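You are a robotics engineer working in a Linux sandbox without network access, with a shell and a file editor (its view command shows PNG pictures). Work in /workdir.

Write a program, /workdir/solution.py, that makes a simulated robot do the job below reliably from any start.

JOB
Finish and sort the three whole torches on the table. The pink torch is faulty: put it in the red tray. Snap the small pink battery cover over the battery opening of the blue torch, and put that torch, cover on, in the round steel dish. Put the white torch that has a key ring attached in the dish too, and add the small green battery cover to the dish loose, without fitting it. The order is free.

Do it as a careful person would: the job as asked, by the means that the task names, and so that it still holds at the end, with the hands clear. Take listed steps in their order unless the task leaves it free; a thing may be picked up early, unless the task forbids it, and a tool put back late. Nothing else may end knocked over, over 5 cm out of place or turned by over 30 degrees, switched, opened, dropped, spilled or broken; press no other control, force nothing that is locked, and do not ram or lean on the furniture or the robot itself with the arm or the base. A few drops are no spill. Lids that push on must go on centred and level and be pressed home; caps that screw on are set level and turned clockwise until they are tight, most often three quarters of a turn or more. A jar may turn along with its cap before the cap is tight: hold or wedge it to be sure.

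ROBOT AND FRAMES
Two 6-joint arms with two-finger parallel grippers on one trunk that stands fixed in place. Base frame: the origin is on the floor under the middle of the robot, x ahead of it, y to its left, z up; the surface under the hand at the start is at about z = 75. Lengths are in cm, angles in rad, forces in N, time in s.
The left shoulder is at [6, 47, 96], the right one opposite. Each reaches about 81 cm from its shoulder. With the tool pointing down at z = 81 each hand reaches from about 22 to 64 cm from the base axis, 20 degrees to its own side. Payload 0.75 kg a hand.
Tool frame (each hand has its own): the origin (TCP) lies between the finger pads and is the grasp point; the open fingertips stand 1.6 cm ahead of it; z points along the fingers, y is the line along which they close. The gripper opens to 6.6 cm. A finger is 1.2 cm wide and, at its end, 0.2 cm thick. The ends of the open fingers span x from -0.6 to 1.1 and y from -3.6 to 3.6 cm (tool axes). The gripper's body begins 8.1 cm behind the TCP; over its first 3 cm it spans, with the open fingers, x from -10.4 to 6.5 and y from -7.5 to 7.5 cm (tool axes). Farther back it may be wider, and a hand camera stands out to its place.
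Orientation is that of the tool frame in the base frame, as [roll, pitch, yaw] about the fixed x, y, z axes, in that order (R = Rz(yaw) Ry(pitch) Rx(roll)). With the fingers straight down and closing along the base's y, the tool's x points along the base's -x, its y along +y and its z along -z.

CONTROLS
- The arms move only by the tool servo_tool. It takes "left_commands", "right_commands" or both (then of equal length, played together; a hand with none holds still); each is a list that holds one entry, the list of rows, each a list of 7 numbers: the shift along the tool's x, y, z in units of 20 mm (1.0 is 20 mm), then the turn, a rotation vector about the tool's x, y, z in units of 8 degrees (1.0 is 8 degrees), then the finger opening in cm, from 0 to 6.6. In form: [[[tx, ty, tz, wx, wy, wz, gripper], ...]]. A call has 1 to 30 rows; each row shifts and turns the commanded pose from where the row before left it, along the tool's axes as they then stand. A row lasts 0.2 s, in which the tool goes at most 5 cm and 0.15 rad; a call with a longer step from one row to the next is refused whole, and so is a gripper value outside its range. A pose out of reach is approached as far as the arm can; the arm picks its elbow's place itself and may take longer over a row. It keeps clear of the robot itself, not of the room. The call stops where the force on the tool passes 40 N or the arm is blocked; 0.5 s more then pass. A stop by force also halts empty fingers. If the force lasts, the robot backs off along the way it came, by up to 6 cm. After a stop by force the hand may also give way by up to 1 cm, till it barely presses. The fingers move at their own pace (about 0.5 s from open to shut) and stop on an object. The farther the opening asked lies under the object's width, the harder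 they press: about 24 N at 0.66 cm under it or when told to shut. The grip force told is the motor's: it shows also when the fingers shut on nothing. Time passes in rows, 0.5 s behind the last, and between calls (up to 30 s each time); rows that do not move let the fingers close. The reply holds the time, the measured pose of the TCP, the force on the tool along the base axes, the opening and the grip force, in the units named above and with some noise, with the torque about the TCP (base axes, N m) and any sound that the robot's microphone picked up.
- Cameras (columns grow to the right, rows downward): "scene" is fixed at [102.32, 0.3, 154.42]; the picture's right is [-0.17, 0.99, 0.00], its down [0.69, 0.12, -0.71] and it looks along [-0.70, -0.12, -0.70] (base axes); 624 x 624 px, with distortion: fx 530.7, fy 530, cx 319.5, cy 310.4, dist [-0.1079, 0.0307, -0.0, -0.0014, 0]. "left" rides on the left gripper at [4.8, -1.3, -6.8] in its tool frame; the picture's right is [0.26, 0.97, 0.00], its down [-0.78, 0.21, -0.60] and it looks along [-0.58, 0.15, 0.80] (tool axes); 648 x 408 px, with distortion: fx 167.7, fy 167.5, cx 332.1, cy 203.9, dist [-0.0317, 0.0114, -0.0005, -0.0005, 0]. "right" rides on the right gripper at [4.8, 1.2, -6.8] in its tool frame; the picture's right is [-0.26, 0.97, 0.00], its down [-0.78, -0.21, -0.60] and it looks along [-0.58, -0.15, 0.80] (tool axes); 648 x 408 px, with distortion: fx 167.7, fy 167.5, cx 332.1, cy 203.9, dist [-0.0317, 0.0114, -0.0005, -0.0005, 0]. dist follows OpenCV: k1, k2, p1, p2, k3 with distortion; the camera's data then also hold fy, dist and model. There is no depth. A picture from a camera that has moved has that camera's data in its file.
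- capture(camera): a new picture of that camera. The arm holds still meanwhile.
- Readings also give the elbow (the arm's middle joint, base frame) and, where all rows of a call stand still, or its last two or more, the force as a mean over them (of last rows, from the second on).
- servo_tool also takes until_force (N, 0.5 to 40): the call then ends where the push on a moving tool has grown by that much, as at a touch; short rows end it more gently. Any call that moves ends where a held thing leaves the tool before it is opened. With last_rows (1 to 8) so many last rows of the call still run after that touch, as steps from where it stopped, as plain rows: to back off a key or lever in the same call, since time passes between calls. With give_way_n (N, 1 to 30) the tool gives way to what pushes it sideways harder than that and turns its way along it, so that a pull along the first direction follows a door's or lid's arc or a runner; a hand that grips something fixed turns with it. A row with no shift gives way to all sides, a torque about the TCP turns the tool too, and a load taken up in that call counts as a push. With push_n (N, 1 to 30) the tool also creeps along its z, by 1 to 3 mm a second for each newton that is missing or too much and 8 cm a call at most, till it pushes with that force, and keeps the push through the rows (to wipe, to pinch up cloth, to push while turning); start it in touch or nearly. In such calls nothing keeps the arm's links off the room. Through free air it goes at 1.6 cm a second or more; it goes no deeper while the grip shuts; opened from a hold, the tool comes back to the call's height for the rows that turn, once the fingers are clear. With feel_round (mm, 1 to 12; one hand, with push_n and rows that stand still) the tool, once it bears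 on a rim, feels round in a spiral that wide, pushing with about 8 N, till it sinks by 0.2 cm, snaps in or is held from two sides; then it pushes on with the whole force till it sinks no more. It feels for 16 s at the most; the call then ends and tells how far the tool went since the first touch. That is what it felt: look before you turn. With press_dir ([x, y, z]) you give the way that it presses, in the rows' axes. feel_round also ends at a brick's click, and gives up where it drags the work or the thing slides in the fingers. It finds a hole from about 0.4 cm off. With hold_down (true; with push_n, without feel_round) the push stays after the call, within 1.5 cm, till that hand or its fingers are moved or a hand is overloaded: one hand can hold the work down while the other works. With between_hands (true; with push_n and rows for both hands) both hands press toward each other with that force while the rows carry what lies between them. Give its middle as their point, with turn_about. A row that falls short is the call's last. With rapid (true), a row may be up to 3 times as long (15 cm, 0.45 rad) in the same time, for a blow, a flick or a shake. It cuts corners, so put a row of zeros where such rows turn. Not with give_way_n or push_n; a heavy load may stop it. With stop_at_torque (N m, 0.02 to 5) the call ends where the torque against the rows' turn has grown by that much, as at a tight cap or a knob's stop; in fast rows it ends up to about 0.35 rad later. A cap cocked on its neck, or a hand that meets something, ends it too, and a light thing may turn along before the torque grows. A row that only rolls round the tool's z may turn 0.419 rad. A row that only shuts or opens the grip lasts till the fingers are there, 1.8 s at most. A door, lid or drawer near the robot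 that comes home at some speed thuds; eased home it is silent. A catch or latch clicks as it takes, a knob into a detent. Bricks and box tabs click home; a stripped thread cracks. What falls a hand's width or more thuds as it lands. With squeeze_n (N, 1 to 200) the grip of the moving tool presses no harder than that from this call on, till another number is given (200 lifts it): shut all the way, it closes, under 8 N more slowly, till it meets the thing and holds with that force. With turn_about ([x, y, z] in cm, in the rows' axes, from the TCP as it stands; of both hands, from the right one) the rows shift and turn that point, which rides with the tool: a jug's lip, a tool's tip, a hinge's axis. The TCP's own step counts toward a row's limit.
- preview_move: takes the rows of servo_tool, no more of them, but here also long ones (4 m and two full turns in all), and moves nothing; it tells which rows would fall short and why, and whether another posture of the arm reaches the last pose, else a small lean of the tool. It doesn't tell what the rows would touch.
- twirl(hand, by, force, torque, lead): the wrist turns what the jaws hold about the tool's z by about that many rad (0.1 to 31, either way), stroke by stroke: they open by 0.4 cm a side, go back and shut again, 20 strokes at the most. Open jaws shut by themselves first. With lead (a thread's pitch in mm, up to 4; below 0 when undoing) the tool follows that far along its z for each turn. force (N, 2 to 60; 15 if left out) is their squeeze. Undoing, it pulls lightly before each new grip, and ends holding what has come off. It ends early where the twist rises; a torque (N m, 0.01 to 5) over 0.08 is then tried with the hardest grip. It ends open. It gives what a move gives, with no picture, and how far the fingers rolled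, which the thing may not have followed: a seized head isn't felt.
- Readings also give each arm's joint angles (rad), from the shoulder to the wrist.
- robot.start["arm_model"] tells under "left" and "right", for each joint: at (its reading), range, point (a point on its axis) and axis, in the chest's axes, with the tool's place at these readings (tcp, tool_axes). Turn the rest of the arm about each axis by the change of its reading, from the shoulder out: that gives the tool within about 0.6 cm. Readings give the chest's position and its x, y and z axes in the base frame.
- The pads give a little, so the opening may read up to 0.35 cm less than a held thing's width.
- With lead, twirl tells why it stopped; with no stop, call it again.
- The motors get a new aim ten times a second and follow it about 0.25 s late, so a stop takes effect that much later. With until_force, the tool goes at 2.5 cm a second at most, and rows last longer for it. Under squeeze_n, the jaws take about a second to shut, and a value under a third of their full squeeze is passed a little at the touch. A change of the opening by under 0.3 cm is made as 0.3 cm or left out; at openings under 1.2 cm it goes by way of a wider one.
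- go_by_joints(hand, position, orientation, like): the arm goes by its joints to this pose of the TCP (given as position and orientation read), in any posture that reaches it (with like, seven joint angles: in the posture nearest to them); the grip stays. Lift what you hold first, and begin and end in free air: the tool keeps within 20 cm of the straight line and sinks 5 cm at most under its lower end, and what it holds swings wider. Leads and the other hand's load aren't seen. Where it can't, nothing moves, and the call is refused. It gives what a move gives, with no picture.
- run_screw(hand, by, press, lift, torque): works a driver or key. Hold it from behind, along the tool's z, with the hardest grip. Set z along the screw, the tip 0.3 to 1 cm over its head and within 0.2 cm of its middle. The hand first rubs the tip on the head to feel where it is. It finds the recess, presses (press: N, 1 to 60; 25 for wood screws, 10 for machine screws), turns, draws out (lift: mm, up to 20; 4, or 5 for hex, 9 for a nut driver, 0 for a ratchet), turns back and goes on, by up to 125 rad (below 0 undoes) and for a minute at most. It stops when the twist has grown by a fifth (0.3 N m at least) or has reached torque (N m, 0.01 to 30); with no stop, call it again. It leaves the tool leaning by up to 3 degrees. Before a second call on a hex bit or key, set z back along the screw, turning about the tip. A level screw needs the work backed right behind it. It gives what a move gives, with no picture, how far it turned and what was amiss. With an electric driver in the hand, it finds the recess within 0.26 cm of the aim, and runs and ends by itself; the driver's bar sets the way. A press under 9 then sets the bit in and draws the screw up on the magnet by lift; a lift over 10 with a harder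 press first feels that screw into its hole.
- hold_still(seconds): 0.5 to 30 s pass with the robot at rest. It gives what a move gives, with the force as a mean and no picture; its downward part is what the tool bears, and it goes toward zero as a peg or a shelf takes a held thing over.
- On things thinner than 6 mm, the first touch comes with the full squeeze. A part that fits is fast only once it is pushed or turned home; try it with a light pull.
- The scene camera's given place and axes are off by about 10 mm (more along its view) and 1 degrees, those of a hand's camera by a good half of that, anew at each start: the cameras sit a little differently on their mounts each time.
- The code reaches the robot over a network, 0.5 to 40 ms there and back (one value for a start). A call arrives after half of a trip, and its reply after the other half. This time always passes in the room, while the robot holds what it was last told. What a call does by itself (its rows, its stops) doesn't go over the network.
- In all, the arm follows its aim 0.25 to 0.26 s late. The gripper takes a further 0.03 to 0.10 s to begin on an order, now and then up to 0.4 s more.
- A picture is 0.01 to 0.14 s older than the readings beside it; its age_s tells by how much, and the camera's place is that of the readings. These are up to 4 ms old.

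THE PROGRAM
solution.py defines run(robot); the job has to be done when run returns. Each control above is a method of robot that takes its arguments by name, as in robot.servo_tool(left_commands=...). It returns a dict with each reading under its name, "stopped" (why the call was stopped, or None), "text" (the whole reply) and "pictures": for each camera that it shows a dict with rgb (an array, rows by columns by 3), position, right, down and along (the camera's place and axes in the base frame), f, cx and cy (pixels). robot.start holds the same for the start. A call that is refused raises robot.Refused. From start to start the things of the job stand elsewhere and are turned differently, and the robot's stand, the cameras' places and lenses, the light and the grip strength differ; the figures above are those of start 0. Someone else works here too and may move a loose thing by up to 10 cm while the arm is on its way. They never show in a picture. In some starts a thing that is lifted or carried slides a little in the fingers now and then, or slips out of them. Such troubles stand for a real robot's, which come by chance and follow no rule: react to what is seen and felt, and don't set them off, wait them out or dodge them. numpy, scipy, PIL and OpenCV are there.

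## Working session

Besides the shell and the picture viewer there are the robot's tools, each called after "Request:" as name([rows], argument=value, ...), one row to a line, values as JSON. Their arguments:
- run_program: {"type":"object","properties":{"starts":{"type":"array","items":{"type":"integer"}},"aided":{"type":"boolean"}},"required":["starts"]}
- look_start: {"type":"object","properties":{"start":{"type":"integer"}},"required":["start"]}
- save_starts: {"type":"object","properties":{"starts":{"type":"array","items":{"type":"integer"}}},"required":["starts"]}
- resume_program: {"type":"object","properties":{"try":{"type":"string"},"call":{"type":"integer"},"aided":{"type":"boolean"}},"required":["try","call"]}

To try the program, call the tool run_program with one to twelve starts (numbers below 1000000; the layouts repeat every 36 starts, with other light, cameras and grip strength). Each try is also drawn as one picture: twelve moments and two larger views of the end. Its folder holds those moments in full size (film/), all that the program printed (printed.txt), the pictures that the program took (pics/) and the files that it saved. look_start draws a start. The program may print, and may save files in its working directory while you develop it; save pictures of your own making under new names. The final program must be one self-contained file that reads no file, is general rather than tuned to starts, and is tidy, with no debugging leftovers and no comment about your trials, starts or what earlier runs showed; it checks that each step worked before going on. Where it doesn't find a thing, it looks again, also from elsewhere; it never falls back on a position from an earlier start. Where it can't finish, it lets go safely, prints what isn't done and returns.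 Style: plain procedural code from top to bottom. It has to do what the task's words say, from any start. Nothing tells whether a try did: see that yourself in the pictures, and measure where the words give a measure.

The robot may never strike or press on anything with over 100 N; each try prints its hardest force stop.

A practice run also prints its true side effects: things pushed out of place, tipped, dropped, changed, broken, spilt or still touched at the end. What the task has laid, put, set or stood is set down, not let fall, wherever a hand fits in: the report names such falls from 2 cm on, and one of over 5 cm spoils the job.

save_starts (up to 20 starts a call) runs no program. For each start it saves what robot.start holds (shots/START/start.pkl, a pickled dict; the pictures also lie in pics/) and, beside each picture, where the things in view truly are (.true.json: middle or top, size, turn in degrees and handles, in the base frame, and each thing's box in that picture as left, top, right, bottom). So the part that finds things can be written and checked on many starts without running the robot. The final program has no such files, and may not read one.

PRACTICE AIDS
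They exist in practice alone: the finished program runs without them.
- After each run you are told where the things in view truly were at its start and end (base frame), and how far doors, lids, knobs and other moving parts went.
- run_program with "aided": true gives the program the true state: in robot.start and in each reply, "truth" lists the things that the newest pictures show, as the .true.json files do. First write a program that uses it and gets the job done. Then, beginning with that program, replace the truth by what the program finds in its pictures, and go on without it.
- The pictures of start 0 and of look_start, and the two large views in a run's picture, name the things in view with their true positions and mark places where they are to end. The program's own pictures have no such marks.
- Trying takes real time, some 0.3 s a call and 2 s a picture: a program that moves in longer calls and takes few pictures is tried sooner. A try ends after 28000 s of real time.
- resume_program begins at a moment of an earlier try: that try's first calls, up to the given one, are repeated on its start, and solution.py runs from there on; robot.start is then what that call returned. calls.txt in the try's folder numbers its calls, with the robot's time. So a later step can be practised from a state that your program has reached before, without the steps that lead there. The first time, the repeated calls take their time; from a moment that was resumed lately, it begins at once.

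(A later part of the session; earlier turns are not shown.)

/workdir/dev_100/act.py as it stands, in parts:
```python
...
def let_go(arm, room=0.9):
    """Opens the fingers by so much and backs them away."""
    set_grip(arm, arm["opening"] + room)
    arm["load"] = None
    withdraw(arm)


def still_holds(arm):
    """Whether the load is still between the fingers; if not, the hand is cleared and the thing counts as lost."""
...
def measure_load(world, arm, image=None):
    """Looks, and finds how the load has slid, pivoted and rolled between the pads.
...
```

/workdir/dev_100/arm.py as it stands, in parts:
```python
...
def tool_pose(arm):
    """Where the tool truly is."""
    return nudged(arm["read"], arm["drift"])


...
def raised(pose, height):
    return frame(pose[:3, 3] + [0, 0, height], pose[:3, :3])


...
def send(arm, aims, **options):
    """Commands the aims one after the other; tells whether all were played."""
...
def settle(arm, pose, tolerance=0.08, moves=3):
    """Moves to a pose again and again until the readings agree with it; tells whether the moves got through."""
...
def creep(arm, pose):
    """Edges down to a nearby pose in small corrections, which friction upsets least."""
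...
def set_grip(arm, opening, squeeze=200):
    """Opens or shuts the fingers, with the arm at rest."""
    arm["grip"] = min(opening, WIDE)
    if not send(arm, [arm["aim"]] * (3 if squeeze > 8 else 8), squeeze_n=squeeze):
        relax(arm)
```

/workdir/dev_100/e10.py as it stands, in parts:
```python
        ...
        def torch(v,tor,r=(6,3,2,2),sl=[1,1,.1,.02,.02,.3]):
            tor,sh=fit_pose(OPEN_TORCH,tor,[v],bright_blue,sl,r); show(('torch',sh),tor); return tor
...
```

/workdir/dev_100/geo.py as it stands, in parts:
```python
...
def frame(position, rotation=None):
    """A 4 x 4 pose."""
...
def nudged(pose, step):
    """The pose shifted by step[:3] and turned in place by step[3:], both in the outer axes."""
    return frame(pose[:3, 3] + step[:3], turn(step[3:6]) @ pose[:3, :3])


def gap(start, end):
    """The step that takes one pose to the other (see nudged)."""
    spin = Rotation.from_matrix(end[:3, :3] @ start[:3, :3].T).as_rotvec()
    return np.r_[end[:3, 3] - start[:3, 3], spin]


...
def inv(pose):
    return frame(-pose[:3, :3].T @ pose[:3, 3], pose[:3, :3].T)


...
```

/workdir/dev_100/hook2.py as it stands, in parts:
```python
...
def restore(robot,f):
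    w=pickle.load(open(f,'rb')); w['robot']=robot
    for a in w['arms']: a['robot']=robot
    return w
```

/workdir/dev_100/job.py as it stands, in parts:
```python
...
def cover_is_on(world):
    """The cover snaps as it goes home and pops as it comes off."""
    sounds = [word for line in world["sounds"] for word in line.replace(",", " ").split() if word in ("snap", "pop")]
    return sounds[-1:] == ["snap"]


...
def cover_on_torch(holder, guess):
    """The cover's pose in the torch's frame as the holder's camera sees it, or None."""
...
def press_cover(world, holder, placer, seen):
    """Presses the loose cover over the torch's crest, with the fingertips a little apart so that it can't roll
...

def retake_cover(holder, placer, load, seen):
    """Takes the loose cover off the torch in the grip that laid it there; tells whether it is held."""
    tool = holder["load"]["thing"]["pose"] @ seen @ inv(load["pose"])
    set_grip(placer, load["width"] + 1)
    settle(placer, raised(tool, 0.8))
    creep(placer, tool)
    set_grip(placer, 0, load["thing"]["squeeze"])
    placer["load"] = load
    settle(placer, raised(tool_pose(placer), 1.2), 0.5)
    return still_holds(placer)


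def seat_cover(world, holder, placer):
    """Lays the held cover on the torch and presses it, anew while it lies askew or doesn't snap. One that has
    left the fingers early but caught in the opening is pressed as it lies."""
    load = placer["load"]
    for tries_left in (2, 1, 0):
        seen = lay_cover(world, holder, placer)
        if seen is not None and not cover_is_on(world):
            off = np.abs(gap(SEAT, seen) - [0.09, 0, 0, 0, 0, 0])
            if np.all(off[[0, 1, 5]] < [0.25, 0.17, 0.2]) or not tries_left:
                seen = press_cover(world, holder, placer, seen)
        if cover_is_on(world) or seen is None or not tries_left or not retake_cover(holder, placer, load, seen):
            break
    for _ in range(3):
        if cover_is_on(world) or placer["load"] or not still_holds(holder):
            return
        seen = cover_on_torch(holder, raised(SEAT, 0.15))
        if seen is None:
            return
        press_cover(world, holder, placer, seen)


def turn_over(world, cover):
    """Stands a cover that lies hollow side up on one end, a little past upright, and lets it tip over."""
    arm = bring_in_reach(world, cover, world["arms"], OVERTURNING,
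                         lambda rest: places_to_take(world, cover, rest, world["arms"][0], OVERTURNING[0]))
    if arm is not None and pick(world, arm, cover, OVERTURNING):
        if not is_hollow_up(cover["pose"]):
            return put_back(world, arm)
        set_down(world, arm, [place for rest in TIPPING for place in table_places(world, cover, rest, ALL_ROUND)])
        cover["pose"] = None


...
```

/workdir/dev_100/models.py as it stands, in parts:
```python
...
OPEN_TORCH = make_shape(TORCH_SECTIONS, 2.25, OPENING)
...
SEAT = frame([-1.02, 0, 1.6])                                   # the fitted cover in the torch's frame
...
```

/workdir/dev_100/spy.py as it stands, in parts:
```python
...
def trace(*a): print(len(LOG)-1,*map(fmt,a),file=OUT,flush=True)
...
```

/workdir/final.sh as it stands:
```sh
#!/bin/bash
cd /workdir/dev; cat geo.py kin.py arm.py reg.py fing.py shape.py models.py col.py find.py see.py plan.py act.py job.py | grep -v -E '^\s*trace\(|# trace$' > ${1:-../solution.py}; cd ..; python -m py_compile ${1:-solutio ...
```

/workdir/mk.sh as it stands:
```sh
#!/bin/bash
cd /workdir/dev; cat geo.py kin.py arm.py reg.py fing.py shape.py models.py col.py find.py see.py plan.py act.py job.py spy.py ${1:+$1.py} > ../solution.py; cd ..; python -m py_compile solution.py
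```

View /workdir/tmp/m.png

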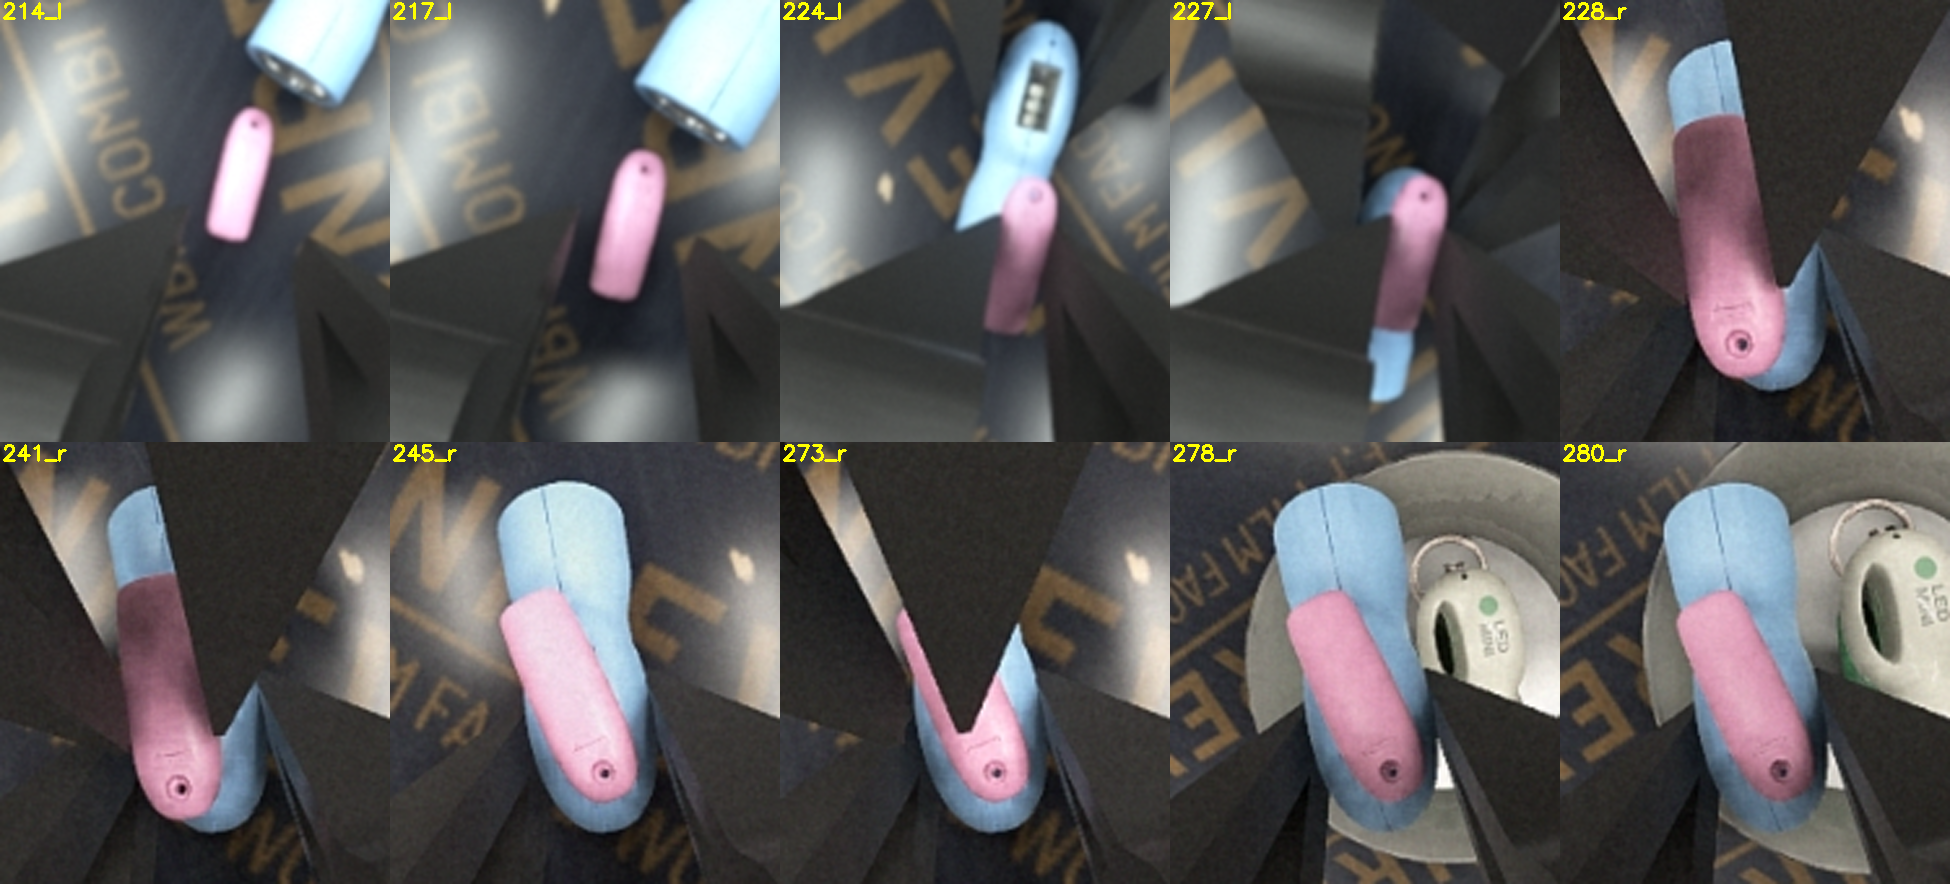

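```bash
cd /workdir && python - <<'EOF'
import glob,re,numpy as np
rows=[]
for f in sorted(glob.glob('runs/08[3-9]*/trace.txt')+glob.glob('runs/09*/trace.txt')+glob.glob('runs/100*/trace.txt')):
    L=open(f).read().split('\n'); last=None
    for i,l in enumerate(L):
        if re.match(r'\d+  cover ',l):
            v=re.findall(r'\[([^\]]*)\]',l); g=np.array(v[-1].split(),float)
            if last=='press': rows[-1].append(g); rows[-1].append(any('snap' in x for x in L[i-4:i]))
            last=g
        elif re.match(r'\d+  press ',l):
            if not isinstance(last,str): rows.append([f.split('/')[1],last])
            last='press'
rows=[r for r in rows if len(r)==4 and r[1] is not None]
y=np.array([abs(r[1][5]) for r in rows]); print(len(rows),np.percentile(y,[50,75,90,95,98,100]))
for r in rows:
    if abs(r[1][5])>4.5 or not r[3] or abs(r[2][5])>4.5: print(r[0],r[1][[0,1,5]],'->',r[2][[0,1,5]],r[3])
EOF
grep -c . runs/101_start3039/calls.txt; sed -n 188,215p runs/101_start3039/calls.txt
```

```text
256
188 406.7 s servo_tool
189 409.8 s servo_tool
190 413.0 s servo_tool
191 413.0 s capture
192 416.3 s servo_tool
193 417.8 s servo_tool
194 417.9 s capture
195 418.6 s capture
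196 419.4 s servo_tool
197 420.1 s servo_tool
198 420.9 s servo_tool
199 421.6 s servo_tool
200 422.4 s servo_tool
201 423.1 s servo_tool
202 423.9 s servo_tool
203 424.6 s servo_tool
204 425.4 s servo_tool
205 426.1 s servo_tool
206 426.9 s servo_tool
207 427.6 s servo_tool
208 427.7 s capture
209 429.2 s servo_tool
210 430.5 s servo_tool
211 433.3 s servo_tool
212 433.3 s capture
213 436.4 s servo_tool
214 438.0 s servo_tool
215 439.5 s servo_toolTraceback (most recent call last):
  File "<stdin>", line 8, in <module>
ValueError: The truth value of an array with more than one element is ambiguous. Use a.any() or a.all()
```

```bash
cd /workdir && cat > tmp/yaws.py <<'EOF'
import glob,re,sys,numpy as np
rows=[]
for f in sorted(sum((glob.glob('runs/%s*/trace.txt'%p) for p in sys.argv[1:]),[])):
    L=open(f).read().split('\n'); last=None; pressing=False
    for i,l in enumerate(L):
        if re.match(r'\d+  cover ',l):
            v=re.findall(r'\[([^\]]*)\]',l); g=np.array(v[-1].split(),float)
            if pressing: rows[-1]+= [g, any('snap' in x for x in L[i-4:i])]
            last=g; pressing=False
        elif re.match(r'\d+  press ',l):
            if not pressing: rows.append([f.split('/')[1],last])
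            pressing=True
rows=[r for r in rows if len(r)==4 and r[1] is not None]
y=np.array([abs(r[1][5]) for r in rows]); print(len(rows),np.percentile(y,[50,75,90,95,98,100]))
for r in rows:
    if abs(r[1][5])>4.5 or not r[3] or abs(r[2][5])>4.5: print(r[0],r[1][[0,1,5]],'->',r[2][[0,1,5]],r[3])
EOF
python tmp/yaws.py 083 084 085 086 087 088 089 09 100
```

```text
107 [ 0.7   1.4   2.34  4.38  7.38 16.3 ]
083_start2004 [ 0.11 -0.04  5.3 ] -> [ 0.07 -0.02  5.6 ] True
083_start2006 [ 0.56 -0.12  4.1 ] -> [ 0.84 -0.13 -5.7 ] False
083_start76 [ 0.11  0.04 11.2 ] -> [ 1.00e-01 -1.00e-02  1.15e+01] True
084_start2013 [-0.23 -0.25 -1.1 ] -> [ 0.01 -0.19 -1.5 ] False
088_start2045 [ 0.09  0.04 16.3 ] -> [ 0.1  -0.13 10.  ] True
088_start2050 [ 0.15  0.02 -6.5 ] -> [ 0.1  -0.01 -7.  ] True
100_start3092 [ 0.14  0.01 -7.5 ] -> [ 0.11 -0.   -7.8 ] True
```

```bash
cd /workdir/tmp && cat > ed.py <<'EOF'
import re
p='/workdir/dev/job.py'; s=open(p).read()
a=s.index('def retake_cover'); b=s.index('def turn_over')
s=s[:a]+'''def retake_cover(holder, placer, load, seen):
    """Takes the loose cover off the torch in the grip that laid it there."""
    tool = holder["load"]["thing"]["pose"] @ seen @ inv(load["pose"])
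    set_grip(placer, load["width"] + 1)
    settle(placer, raised(tool, 0.8))
    creep(placer, tool)
    set_grip(placer, 0, load["thing"]["squeeze"])
    placer["load"] = load
    settle(placer, raised(tool_pose(placer), 1.2), 0.5)


def seat_cover(world, holder, placer):
    """Lays the held cover on the torch and presses it, anew while it lies askew or doesn't snap. One that has
    left the fingers early may have caught in the opening all the same."""
    load = placer["load"]
    for tries_left in (4, 3, 2, 1, 0):
        seen = lay_cover(world, holder, placer) if still_holds(placer) else None
        if seen is None and not placer["load"] and still_holds(holder):
            seen = cover_on_torch(holder, SEAT)
        if seen is None or cover_is_on(world):
            return
        off = np.abs(gap(SEAT, seen) - [0.09, 0, 0, 0, 0, 0])
        if np.all(off[[0, 1, 5]] < [0.25, 0.17, 0.1]) or not tries_left:
            seen = press_cover(world, holder, placer, seen)
        if cover_is_on(world) or not still_holds(holder):
            return
        if seen is not None and tries_left:
            retake_cover(holder, placer, load, seen)


'''+s[b:]
open(p,'w').write(s)
EOF
python ed.py && cd .. && grep STATE runs/100_start3092/trace.txt runs/100_start3070/trace.txt runs/098_start3032/trace.txt && cat > dev/sk.py <<'EOF'
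FRESH=1
_lay=lay_cover; N=[0]
def _run(robot):
    global lay_cover, press_cover
    world=restore(robot,open('/workdir/dev/which.txt').read().strip()+'/ahead'); placer,holder=world['arms']
    world['things']['blue torch']['shape']=OPEN_TORCH
    cases=[(0.22,0,0.0,0.35),(-0.25,0.1,0.1,0.35),(0.3,-0.1,-0.1,0.3),(-0.15,0.2,0,0.45)]
    def lay(world,holder,placer):
        if not cases: trace('REAL LAY'); return _lay(world,holder,placer)
        yaw,x,y,h=cases.pop(0); torch=holder["load"]["thing"]["pose"]
        for height in (1.2,0.6,h):
            goal = torch @ frame([0, 0, height]) @ nudged(SEAT,[x,y,0,0,0,yaw]) @ inv(placer["load"]["pose"])
            if height>1: settle(placer,goal,0.1,2); measure_load(world,placer,image=pinkness)
            else: creep(placer,goal)
            believed = inv(torch) @ tool_pose(placer) @ placer["load"]["pose"]; seen=cover_on_torch(holder,believed)
            if seen is None: trace('unseen'); return None
            placer["drift"][:3] += torch[:3, :3] @ (seen[:3, 3] - believed[:3, 3])
        trace('EARLY RELEASE',yaw,x,y,h); placer['load']=None; set_grip(placer,placer['opening']+0.6); let_go(placer,0.3); return None
    lay_cover=lay
    seat_cover(world,holder,placer); trace('ON',cover_is_on(world))
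EOF
echo 100_start3092 > dev/which.txt; ./mk.sh sk
```

```text
runs/100_start3092/trace.txt:199 STATE ahead
runs/100_start3070/trace.txt:202 STATE ahead
runs/098_start3032/trace.txt:203 STATE ahead
```

Request:
resume_program(try="100_start3092", call=199)

```text
start 3092: the program ran to its end; ended at 527 s after 101 calls; force stops 0; side effects: blue torch is still touched; picture: runs/102_start3092/film.png
truly, at the start (base frame, cm): torch middle [44.4, 4.6, 76.5], turned 70.0 degrees; red reject tray middle [27.5, 3.7, 76.7], turned -174.0 degrees; covered torch middle [24.3, -16.4, 76.5], turned -108.0 degrees; steel parts dish middle [44.3, -20.6, 76.7], turned 179.0 degrees; battery cover middle [30.4, -38.9, 75.2], turned -106.0 degrees; torch middle [64.9, -32.9, 76.2], turned -69.0 degrees; battery cover middle [35.0, 0.0, 75.2], turned 90.0 degrees; mating upper half middle [57.0, 3.8, 75.7], turned 41.0 degrees; lower shell middle [58.5, -0.1, 75.7], turned 71.0 degrees; light module middle [58.4, -6.1, 75.7], turned -131.0 degrees; light module middle [58.1, -12.0, 75.5], turned -96.0 degrees; mating upper half middle [63.0, -0.7, 75.7], turned -166.0 degrees; light module middle [61.6, -7.7, 75.7], turned -106.0 degrees; mating upper half middle [64.9, 3.5, 75.5], turned 161.0 degrees; mating upper half middle [64.1, -3.7, 75.9], turned 112.0 degrees; light module middle [62.3, -10.5, 75.7], turned 59.0 degrees
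truly, at the end (base frame, cm): red reject tray middle [27.5, 3.7, 76.7], turned -174.0 degrees; covered torch middle [33.9, -9.6, 76.5], turned 89.0 degrees; steel parts dish middle [44.3, -20.6, 76.7], turned 179.0 degrees; battery cover middle [44.7, -20.8, 75.6], turned -132.0 degrees; torch middle [43.3, -19.0, 76.6], turned -132.0 degrees; battery cover middle [33.9, -10.3, 78.4], turned 86.0 degrees; torch button middle [42.1, -18.8, 76.3], slid to -0.0 (shut 0.0, open 0.1); light module middle [58.1, -12.0, 75.5], turned -96.0 degrees; light module middle [58.4, -6.1, 75.7], turned -131.0 degrees; lower shell middle [58.5, -0.1, 75.7], turned 71.0 degrees; mating upper half middle [57.0, 3.8, 75.7], turned 41.0 degrees; light module middle [61.6, -7.7, 75.7], turned -106.0 degrees; light module middle [62.3, -10.5, 75.7], turned 59.0 degrees; light module middle [62.0, -15.9, 75.5], turned -80.0 degrees; mating upper half middle [63.0, -0.7, 75.7], turned -166.0 degrees; mating upper half middle [64.1, -3.7, 75.9], turned 112.0 degrees
truly, parts that move: press lever turns from 0 (shut) to 100 (open) degrees: -0 at the start, -0 to -0 on the way, -0 at the end; press ram slides from 0 (shut) to 52 (open) mm: -0 at the start, -0 to -0 on the way, -0 at the end; tuck box lid turns from 0 (shut) to 150 (open) degrees: -0 at the start, -0 to -0 on the way, -0 at the end; screwdriver run key slides from 0 (shut) to 2 (open) mm: -0 at the start, -0 to -0 on the way, -0 at the end; torch button slides from 0 (shut) to 1 (open) mm: -0 at the start, -0 to -0 on the way, -0 at the end
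```

```bash
cd /workdir && grep -v " press " runs/102_start3092/trace.txt | cut -c1-170; cat runs/102_start3092/printed.txt
```

```text
3  load [94] 0.85 [ 0.09 -0.01  0.02  0.   -0.7   0.1 ]
4  cover 0.78 [ 0.18  0.06  0.94  0.1  -0.5  13.  ] [ 0.12  0.    0.94  0.1  -0.5  13.7 ]
17  cover 0.78 [-0.06  0.05  0.72  0.    0.5  12.4 ] [-0.05  0.19  0.72  0.    0.5  12.8 ]
21  cover 0.81 [ 0.05  0.02  0.2  -0.2   0.3  12.7 ] [ 0.07  0.02  0.2  -0.2   0.3  13.2 ]
21 EARLY RELEASE 0.22 0 0.0 0.35
25  cover 0.63 [0. 0. 0. 0. 0. 0.] [ 0.09  0.06  0.    0.   -0.   14.  ]
46  load [94] 0.8 [ 0.15 -0.01  0.05  0.   -0.2  -0.  ]
47  cover 0.63 [  0.36   0.11   1.12  -0.5    0.5  -14.5 ] [  0.35   0.11   1.13  -0.5    0.5  -14.8 ]
60  cover 0.73 [  0.18   0.03   0.65  -0.3   -0.   -14.3 ] [  0.24   0.04   0.65  -0.3   -0.   -14.6 ]
73  cover 0.65 [  0.06   0.1    0.28   0.     0.1  -14.3 ] [  0.15   0.06   0.28   0.     0.1  -14.8 ]
73 EARLY RELEASE -0.25 0.1 0.1 0.35
77  cover 0.68 [0. 0. 0. 0. 0. 0.] [ 0.08  0.    0.    0.   -0.   -2.9 ]
97 !! heard: snap
101  cover 0.62 [ 0.08  0.    0.    0.   -0.   -2.9 ] [ 0.09 -0.01  0.    0.    0.   -3.3 ]
101 ON True
101 real time 61
```

```bash
cd /workdir && sed -i 's/cases=\[.*\]$/cases=[(-0.22,0,0,0.25),(0.3,-0.05,-0.05,0.3),(0.18,0.1,0.05,0.3)]/' dev/sk.py && echo 100_start3070 > dev/which.txt && ./mk.sh sk
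```

```text
(no output)
```

Request:
resume_program(try="100_start3070", call=202)

```text
start 3070: the program ran to its end; ended at 513 s after 48 calls; force stops 0; side effects: blue torch is still touched; blue torch/cap is still touched; picture: runs/103_start3070/film.png
truly, at the start (base frame, cm): torch middle [48.9, 16.7, 76.5], turned -113.0 degrees; red reject tray middle [28.2, 13.0, 76.7], turned -1.0 degrees; covered torch middle [40.4, 4.0, 76.5], turned -76.0 degrees; steel parts dish middle [44.2, -8.5, 76.7], turned -82.0 degrees; battery cover middle [26.5, -7.7, 75.2], turned -135.0 degrees; torch middle [64.9, -22.9, 76.2], turned -69.0 degrees; battery cover middle [35.0, 10.0, 75.2], turned 90.0 degrees; mating upper half middle [57.0, 13.8, 75.7], turned 41.0 degrees; press lever middle [53.9, 51.2, 100.2], turned to -0.0 degrees (shut 0.0, open 100.0); lower shell middle [58.5, 9.9, 75.7], turned 71.0 degrees; light module middle [58.4, 3.9, 75.7], turned -131.0 degrees; press ram middle [59.0, 47.0, 91.0], slid to -0.0 (shut 0.0, open 5.2); light module middle [58.1, -2.0, 75.5], turned -96.0 degrees; mating upper half middle [63.0, 9.3, 75.7], turned -166.0 degrees
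truly, at the end (base frame, cm): torch middle [30.6, 14.1, 76.6], turned -85.0 degrees; red reject tray middle [28.2, 13.0, 76.7], turned -1.0 degrees; covered torch middle [32.3, -11.4, 76.5], turned 89.0 degrees; steel parts dish middle [44.2, -8.5, 76.7], turned -82.0 degrees; battery cover middle [44.3, -8.4, 75.6], turned -135.0 degrees; torch middle [42.7, -7.2, 76.8], turned -119.0 degrees; battery cover middle [32.9, -12.1, 78.2], turned 93.0 degrees; torch button middle [41.5, -7.3, 77.3], slid to -0.0 (shut 0.0, open 0.1); light module middle [58.1, -2.0, 75.5], turned -96.0 degrees; light module middle [62.0, -5.9, 75.5], turned -80.0 degrees; light module middle [58.4, 3.9, 75.7], turned -131.0 degrees; light module middle [62.3, -0.5, 75.7], turned 59.0 degrees; light module middle [61.6, 2.3, 75.7], turned -106.0 degrees; lower shell middle [58.5, 9.9, 75.7], turned 71.0 degrees; mating upper half middle [57.0, 13.8, 75.7], turned 41.0 degrees; light module middle [67.7, -10.7, 75.7], turned -17.0 degrees
truly, parts that move: press lever turns from 0 (shut) to 100 (open) degrees: -0 at the start, -0 to -0 on the way, -0 at the end; press ram slides from 0 (shut) to 52 (open) mm: -0 at the start, -0 to -0 on the way, -0 at the end; tuck box lid turns from 0 (shut) to 150 (open) degrees: -0 at the start, -0 to -0 on the way, -0 at the end; screwdriver direction slider slides from 0 (shut) to 7 (open) mm: 0 at the start, 0 to 0 on the way, 0 at the end; torch button slides from 0 (shut) to 1 (open) mm: -0 at the start, -0 to -0 on the way, -0 at the end
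```

```bash
cd /workdir && grep -v " press " runs/103_start3070/trace.txt | cut -c1-170; cat runs/103_start3070/printed.txt
```

```text
3  load [79, 79] 0.66 [ 0.17 -0.   -0.01 -0.    0.4  -0.1 ]
4  cover 0.56 [ -0.02   0.06   1.24   0.3    0.3  -12.7 ] [ -0.19   0.13   1.24   0.3    0.3  -13.1 ]
17  cover 0.62 [  0.05  -0.08   0.67  -0.2    0.4  -12.5 ] [  0.09  -0.09   0.67  -0.2    0.4  -12.6 ]
22  cover 0.61 [ -0.05   0.     0.31   0.1   -0.1  -12.4 ] [ -0.04  -0.03   0.31   0.1   -0.1  -12.7 ]
22 EARLY RELEASE -0.22 0 0 0.25
26  cover 0.75 [0. 0. 0. 0. 0. 0.] [  0.16   0.04   0.     0.    -0.   -13.1 ]
46 !! stopped in row 4 (left hand): the held thing left the tool; the commanded pose is now the measured one
47  load [53, 53] 0.2 [ 0.09  0.03  0.   -0.    0.7  -0.1 ]
48  cover 0.33 [ 0.38 -0.52  0.76 -0.2  -1.2  18.  ] [ 0.09 -0.66  0.76 -0.3  -1.1   8.1 ]
48 unseen
48 ON False
48 real time 47
```

```bash
cd /workdir && python - <<'EOF'
import pickle,cv2,numpy as np
L=pickle.load(open('runs/103_start3070/log.pkl','rb'))
for i in range(22,49):
    d=L[i]; print(i,d['tag'],d.get('left_position'),d.get('left_opening'),d.get('left_grasp_force'),d.get('left_force'),d.get('stopped'))
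ims=[]
for i in (22,26,47,48):
    for c,p in L[i]['pictures'].items():
        a=cv2.resize(cv2.imdecode(p['rgb'],1)[90:260,250:400,::-1],None,fx=2.6,fy=2.6,interpolation=cv2.INTER_CUBIC); cv2.putText(a,'%d %s'%(i,c),(2,18),0,0.7,(0,255,255),2); ims.append(a)
cv2.imwrite('tmp/m.png',np.hstack(ims))
EOF
```

```text
22 capture None None None None None
23 servo_tool [32.15, -12.25, 80.89] 1.8 0.0 [-0.3, 3.1, 4.4] None
24 servo_tool [32.12, -12.29, 80.87] 2.1 0.0 [-1.6, 4.7, 3.5] None
25 servo_tool [32.56, -9.46, 88.98] 2.1 0.0 [4.1, -8.5, -1.2] None
26 capture None None None None None
27 servo_tool [32.56, -9.46, 88.98] 2.4 0.0 [5.5, -9.4, 0.5] None
28 servo_tool [32.13, -11.76, 81.62] 2.4 0.1 [-9.8, 16.6, -0.5] None
29 servo_tool [32.15, -11.85, 81.18] 2.4 0.1 [-4.4, 7.1, -1.1] None
30 servo_tool [32.15, -11.86, 81.25] 2.4 0.2 [-5.0, 9.2, -0.5] None
31 servo_tool [32.15, -11.87, 81.27] 2.4 0.1 [-3.6, 6.3, 0.2] None
32 servo_tool [32.16, -11.89, 81.28] 2.4 0.0 [-3.5, 6.3, 1.6] None
33 servo_tool [32.17, -11.95, 81.34] 2.4 0.0 [-6.2, 11.0, 2.2] None
34 servo_tool [32.22, -12.02, 81.38] 2.4 0.0 [-4.9, 8.9, 3.2] None
35 servo_tool [32.28, -12.14, 81.41] 2.4 0.0 [2.4, -3.2, 2.8] None
36 servo_tool [32.22, -12.01, 81.09] 2.4 0.1 [5.1, -9.2, 1.9] None
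37 servo_tool [32.11, -11.87, 80.73] 2.4 0.1 [6.1, -9.7, 2.5] None
38 servo_tool [32.11, -11.86, 80.72] 2.4 0.2 [0.9, -3.7, 2.7] None
39 servo_tool [32.1, -11.86, 80.71] 2.4 0.0 [-4.3, 5.7, 1.9] None
40 servo_tool [32.11, -11.86, 80.7] 2.4 0.0 [-4.0, 5.4, 3.0] None
41 servo_tool [32.1, -11.86, 80.7] 2.4 0.0 [-2.5, 3.6, 2.9] None
42 servo_tool [32.15, -11.84, 80.56] 2.4 0.1 [-10.8, 18.3, 4.2] None
43 servo_tool [32.2, -11.86, 80.56] 1.11 11.8 [-3.3, 4.7, 4.3] None
44 servo_tool [32.27, -11.99, 81.56] 1.08 11.1 [2.0, -2.4, -3.2] None
45 servo_tool [31.95, -12.11, 81.91] 1.08 10.5 [-1.3, 0.8, -1.8] None
46 servo_tool [32.09, -11.77, 81.42] 0.0 0.0 [-0.4, -1.4, 0.5] stopped in row 4 (left hand): the held thing left the tool; the commanded pose is now the measured one
47 capture None None None None None
48 capture None None None None None
```

View /workdir/tmp/m.png

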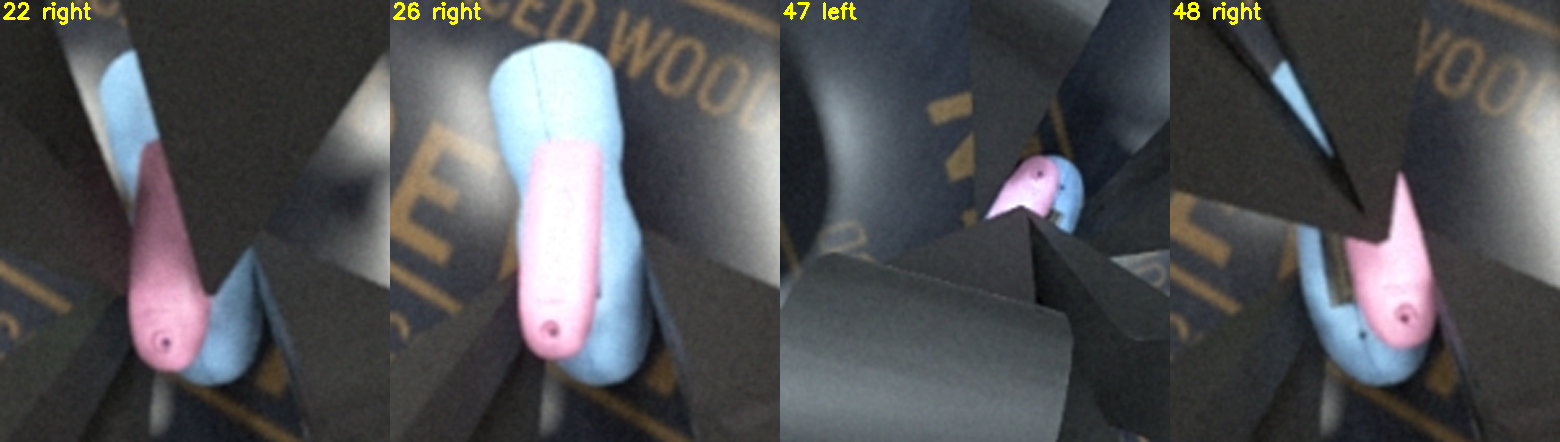

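```bash
cd /workdir && cat > dev/sk.py <<'EOF'
FRESH=1
def _run(robot):
    world=restore(robot,open('/workdir/dev/which.txt').read().strip()+'/ahead'); placer,holder=world['arms']
    world['things']['blue torch']['shape']=OPEN_TORCH; load=placer['load']
    for k in range(12):
        yaw=[0.13,-0.13,0.2,-0.2][k%4]; torch=holder["load"]["thing"]["pose"]
        for height in (1.2,0.6,0.22):
            goal = torch @ frame([0, 0, height]) @ nudged(SEAT,[0,0,0,0,0,yaw]) @ inv(placer["load"]["pose"])
            if height>1: settle(placer,goal,0.1,2); measure_load(world,placer,image=pinkness)
            else: creep(placer,goal)
            if not still_holds(placer): break
            believed = inv(torch) @ tool_pose(placer) @ placer["load"]["pose"]; seen=cover_on_torch(holder,believed)
            if seen is None: trace('unseen'); return
            placer["drift"][:3] += torch[:3, :3] @ (seen[:3, 3] - believed[:3, 3])
        if placer['load']:
            send(placer, [raised(placer["aim"], -0.15), raised(placer["aim"], -0.3)])
            set_grip(placer, placer["opening"] + 0.6); placer["load"] = None
            settle(placer, raised(tool_pose(placer), 1.2), 0.5)
        seen=cover_on_torch(holder,SEAT)
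        if seen is None or cover_is_on(world): trace('END',seen is None); return
        retake_cover(holder,placer,load,seen); trace('RESULT',k,gap(SEAT,seen),placer['opening'])
        if not still_holds(placer):
            seen=cover_on_torch(holder,SEAT)
            if seen is None: return
            retake_cover(holder,placer,load,seen); trace('RESULT again',k,gap(SEAT,seen),placer['opening'])
            if not still_holds(placer): return
EOF
echo 098_start3032 > dev/which.txt && ./mk.sh sk
```

```text
(no output)
```

Request:
resume_program(try="098_start3032", call=203)

```text
start 3032: the program ran to its end; ended at 593 s after 171 calls; force stops 0; side effects: blue torch is still touched; blue torch/cap is still touched; picture: runs/104_start3032/film.png
truly, at the start (base frame, cm): torch middle [42.1, 8.3, 76.5], turned 111.0 degrees; red reject tray middle [35.3, 32.2, 76.7], turned 95.0 degrees; covered torch middle [22.9, -1.1, 76.5], turned 20.0 degrees; steel parts dish middle [40.3, -9.6, 76.7], turned 71.0 degrees; battery cover middle [30.0, -37.7, 75.2], turned 2.0 degrees; torch middle [59.9, -27.9, 76.2], turned -69.0 degrees; battery cover middle [30.0, 5.0, 75.2], turned 90.0 degrees; mating upper half middle [52.0, 8.8, 75.7], turned 41.0 degrees; lower shell middle [53.5, 4.9, 75.7], turned 71.0 degrees; light module middle [53.4, -1.1, 75.7], turned -131.0 degrees; press lever middle [48.9, 46.2, 100.2], turned to -0.0 degrees (shut 0.0, open 100.0); mating upper half middle [58.0, 4.3, 75.7], turned -166.0 degrees; light module middle [53.1, -7.0, 75.5], turned -96.0 degrees; light module middle [57.0, -10.9, 75.5], turned -80.0 degrees; mating upper half middle [59.9, 8.5, 75.5], turned 161.0 degrees; press ram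 middle [54.0, 42.0, 91.0], slid to -0.0 (shut 0.0, open 5.2)
truly, at the end (base frame, cm): torch middle [36.3, 34.2, 76.6], turned 166.0 degrees; red reject tray middle [35.3, 32.2, 76.7], turned 94.0 degrees; covered torch middle [30.0, -1.7, 76.5], turned 89.0 degrees; steel parts dish middle [40.3, -9.6, 76.7], turned 71.0 degrees; battery cover middle [40.4, -9.7, 75.6], turned 45.0 degrees; torch middle [39.2, -8.4, 76.7], turned -119.0 degrees; battery cover middle [29.9, -2.4, 78.5], turned 51.0 degrees; torch button middle [37.9, -8.5, 76.6], slid to -0.0 (shut 0.0, open 0.1); light module middle [53.1, -7.0, 75.5], turned -96.0 degrees; light module middle [53.4, -1.1, 75.7], turned -131.0 degrees; mating upper half middle [52.0, 8.8, 75.7], turned 41.0 degrees; lower shell middle [53.5, 4.9, 75.7], turned 71.0 degrees; light module middle [56.6, -2.7, 75.7], turned -106.0 degrees; light module middle [57.3, -5.5, 75.7], turned 59.0 degrees; light module middle [57.0, -10.9, 75.5], turned -80.0 degrees; mating upper half middle [58.0, 4.3, 75.7], turned -166.0 degrees
truly, parts that move: press lever turns from 0 (shut) to 100 (open) degrees: -0 at the start, -0 to -0 on the way, -0 at the end; press ram slides from 0 (shut) to 52 (open) mm: -0 at the start, -0 to -0 on the way, -0 at the end; screwdriver direction slider slides from 0 (shut) to 7 (open) mm: 0 at the start, 0 to 0 on the way, 0 at the end; screwdriver run key slides from 0 (shut) to 2 (open) mm: -0 at the start, -0 to -0 on the way, -0 at the end; tuck box lid turns from 0 (shut) to 150 (open) degrees: -0 at the start, -0 to -0 on the way, -0 at the end; torch button slides from 0 (shut) to 1 (open) mm: -0 at the start, -0 to -0 on the way, -0 at the end
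```

```bash
cd /workdir && grep -E "RESULT|END|unseen|lost|!!|Error" runs/104_start3032/trace.txt | cut -c1-170; echo 100_start3070 > dev/which.txt
```

```text
51 RESULT 0 [ 0.15  0.03  0.    0.   -0.    9.5 ] 1.16
97 RESULT 1 [ 0.11  0.05  0.    0.   -0.   -8.9 ] 1.18
137 RESULT 2 [ 0.13  0.03  0.    0.   -0.   16.3 ] 1.13
171 END True
```

Request:
resume_program(try="100_start3070", call=202)

```text
start 3070: the program ran to its end; ended at 550 s after 92 calls; force stops 0; side effects: blue torch is still touched; picture: runs/105_start3070/film.png
truly, at the start (base frame, cm): torch middle [48.9, 16.7, 76.5], turned -113.0 degrees; red reject tray middle [28.2, 13.0, 76.7], turned -1.0 degrees; covered torch middle [40.4, 4.0, 76.5], turned -76.0 degrees; steel parts dish middle [44.2, -8.5, 76.7], turned -82.0 degrees; battery cover middle [26.5, -7.7, 75.2], turned -135.0 degrees; torch middle [64.9, -22.9, 76.2], turned -69.0 degrees; battery cover middle [35.0, 10.0, 75.2], turned 90.0 degrees; mating upper half middle [57.0, 13.8, 75.7], turned 41.0 degrees; press lever middle [53.9, 51.2, 100.2], turned to -0.0 degrees (shut 0.0, open 100.0); lower shell middle [58.5, 9.9, 75.7], turned 71.0 degrees; light module middle [58.4, 3.9, 75.7], turned -131.0 degrees; press ram middle [59.0, 47.0, 91.0], slid to -0.0 (shut 0.0, open 5.2); light module middle [58.1, -2.0, 75.5], turned -96.0 degrees; mating upper half middle [63.0, 9.3, 75.7], turned -166.0 degrees
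truly, at the end (base frame, cm): torch middle [30.6, 14.1, 76.6], turned -85.0 degrees; red reject tray middle [28.2, 13.0, 76.7], turned -1.0 degrees; covered torch middle [32.3, -11.4, 76.5], turned 89.0 degrees; steel parts dish middle [44.2, -8.5, 76.7], turned -82.0 degrees; battery cover middle [44.3, -8.4, 75.6], turned -135.0 degrees; torch middle [42.7, -7.2, 76.8], turned -119.0 degrees; battery cover middle [33.0, -12.2, 78.2], turned 80.0 degrees; torch button middle [41.5, -7.3, 77.3], slid to -0.0 (shut 0.0, open 0.1); light module middle [58.1, -2.0, 75.5], turned -96.0 degrees; light module middle [62.0, -5.9, 75.5], turned -80.0 degrees; light module middle [58.4, 3.9, 75.7], turned -131.0 degrees; light module middle [62.3, -0.5, 75.7], turned 59.0 degrees; light module middle [61.6, 2.3, 75.7], turned -106.0 degrees; lower shell middle [58.5, 9.9, 75.7], turned 71.0 degrees; mating upper half middle [57.0, 13.8, 75.7], turned 41.0 degrees; light module middle [67.7, -10.7, 75.7], turned -17.0 degrees
truly, parts that move: press lever turns from 0 (shut) to 100 (open) degrees: -0 at the start, -0 to -0 on the way, -0 at the end; press ram slides from 0 (shut) to 52 (open) mm: -0 at the start, -0 to -0 on the way, -0 at the end; torch button slides from 0 (shut) to 1 (open) mm: -0 at the start, -0 to -0 on the way, -0 at the end
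The pink cover has slipped out of the fingers.
```

```bash
cd /workdir && grep -E "RESULT|END|unseen|lost|!!|Error" runs/105_start3070/trace.txt | cut -c1-170
```

```text
47 RESULT 0 [ 0.11  0.05  0.    0.   -0.   15.4 ] 1.17
89 RESULT 1 [-0.08 -0.19  0.   -0.   -0.   -7.6 ] 0.0
89 lost pink cover 0.0
```

```bash
cd /workdir && cp -r dev dev_105 && ./final.sh && awk 'length>120' solution.py | wc -l; grep -n -E "trace|open\(|pickle|SKIP|truth" solution.py; python -m pyflakes solution.py 2>&1 | head -3; diff final_101.py solution.py; cp solution.py final_106.py
```

```text
0
python3.13: No module named pyflakes
1741c1741
<     """Takes the loose cover off the torch in the grip that laid it there; tells whether it is held."""
---
>     """Takes the loose cover off the torch in the grip that laid it there."""
1749d1748
<     return still_holds(placer)
1754c1753
<     left the fingers early but caught in the opening is pressed as it lies."""
---
>     left the fingers early may have caught in the opening all the same."""
1756,1765c1755,1759
<     for tries_left in (2, 1, 0):
<         seen = lay_cover(world, holder, placer)
<         if seen is not None and not cover_is_on(world):
<             off = np.abs(gap(SEAT, seen) - [0.09, 0, 0, 0, 0, 0])
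<             if np.all(off[[0, 1, 5]] < [0.25, 0.17, 0.2]) or not tries_left:
<                 seen = press_cover(world, holder, placer, seen)
<         if cover_is_on(world) or seen is None or not tries_left or not retake_cover(holder, placer, load, seen):
<             break
<     for _ in range(3):
<         if cover_is_on(world) or placer["load"] or not still_holds(holder):
---
>     for tries_left in (4, 3, 2, 1, 0):
>         seen = lay_cover(world, holder, placer) if still_holds(placer) else None
>         if seen is None and not placer["load"] and still_holds(holder):
>             seen = cover_on_torch(holder, SEAT)
>         if seen is None or cover_is_on(world):
1767,1768c1761,1764
<         seen = cover_on_torch(holder, raised(SEAT, 0.15))
<         if seen is None:
---
>         off = np.abs(gap(SEAT, seen) - [0.09, 0, 0, 0, 0, 0])
>         if np.all(off[[0, 1, 5]] < [0.25, 0.17, 0.1]) or not tries_left:
>             seen = press_cover(world, holder, placer, seen)
>         if cover_is_on(world) or not still_holds(holder):
1770c1766,1767
<         press_cover(world, holder, placer, seen)
---
>         if seen is not None and tries_left:
>             retake_cover(holder, placer, load, seen)
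```

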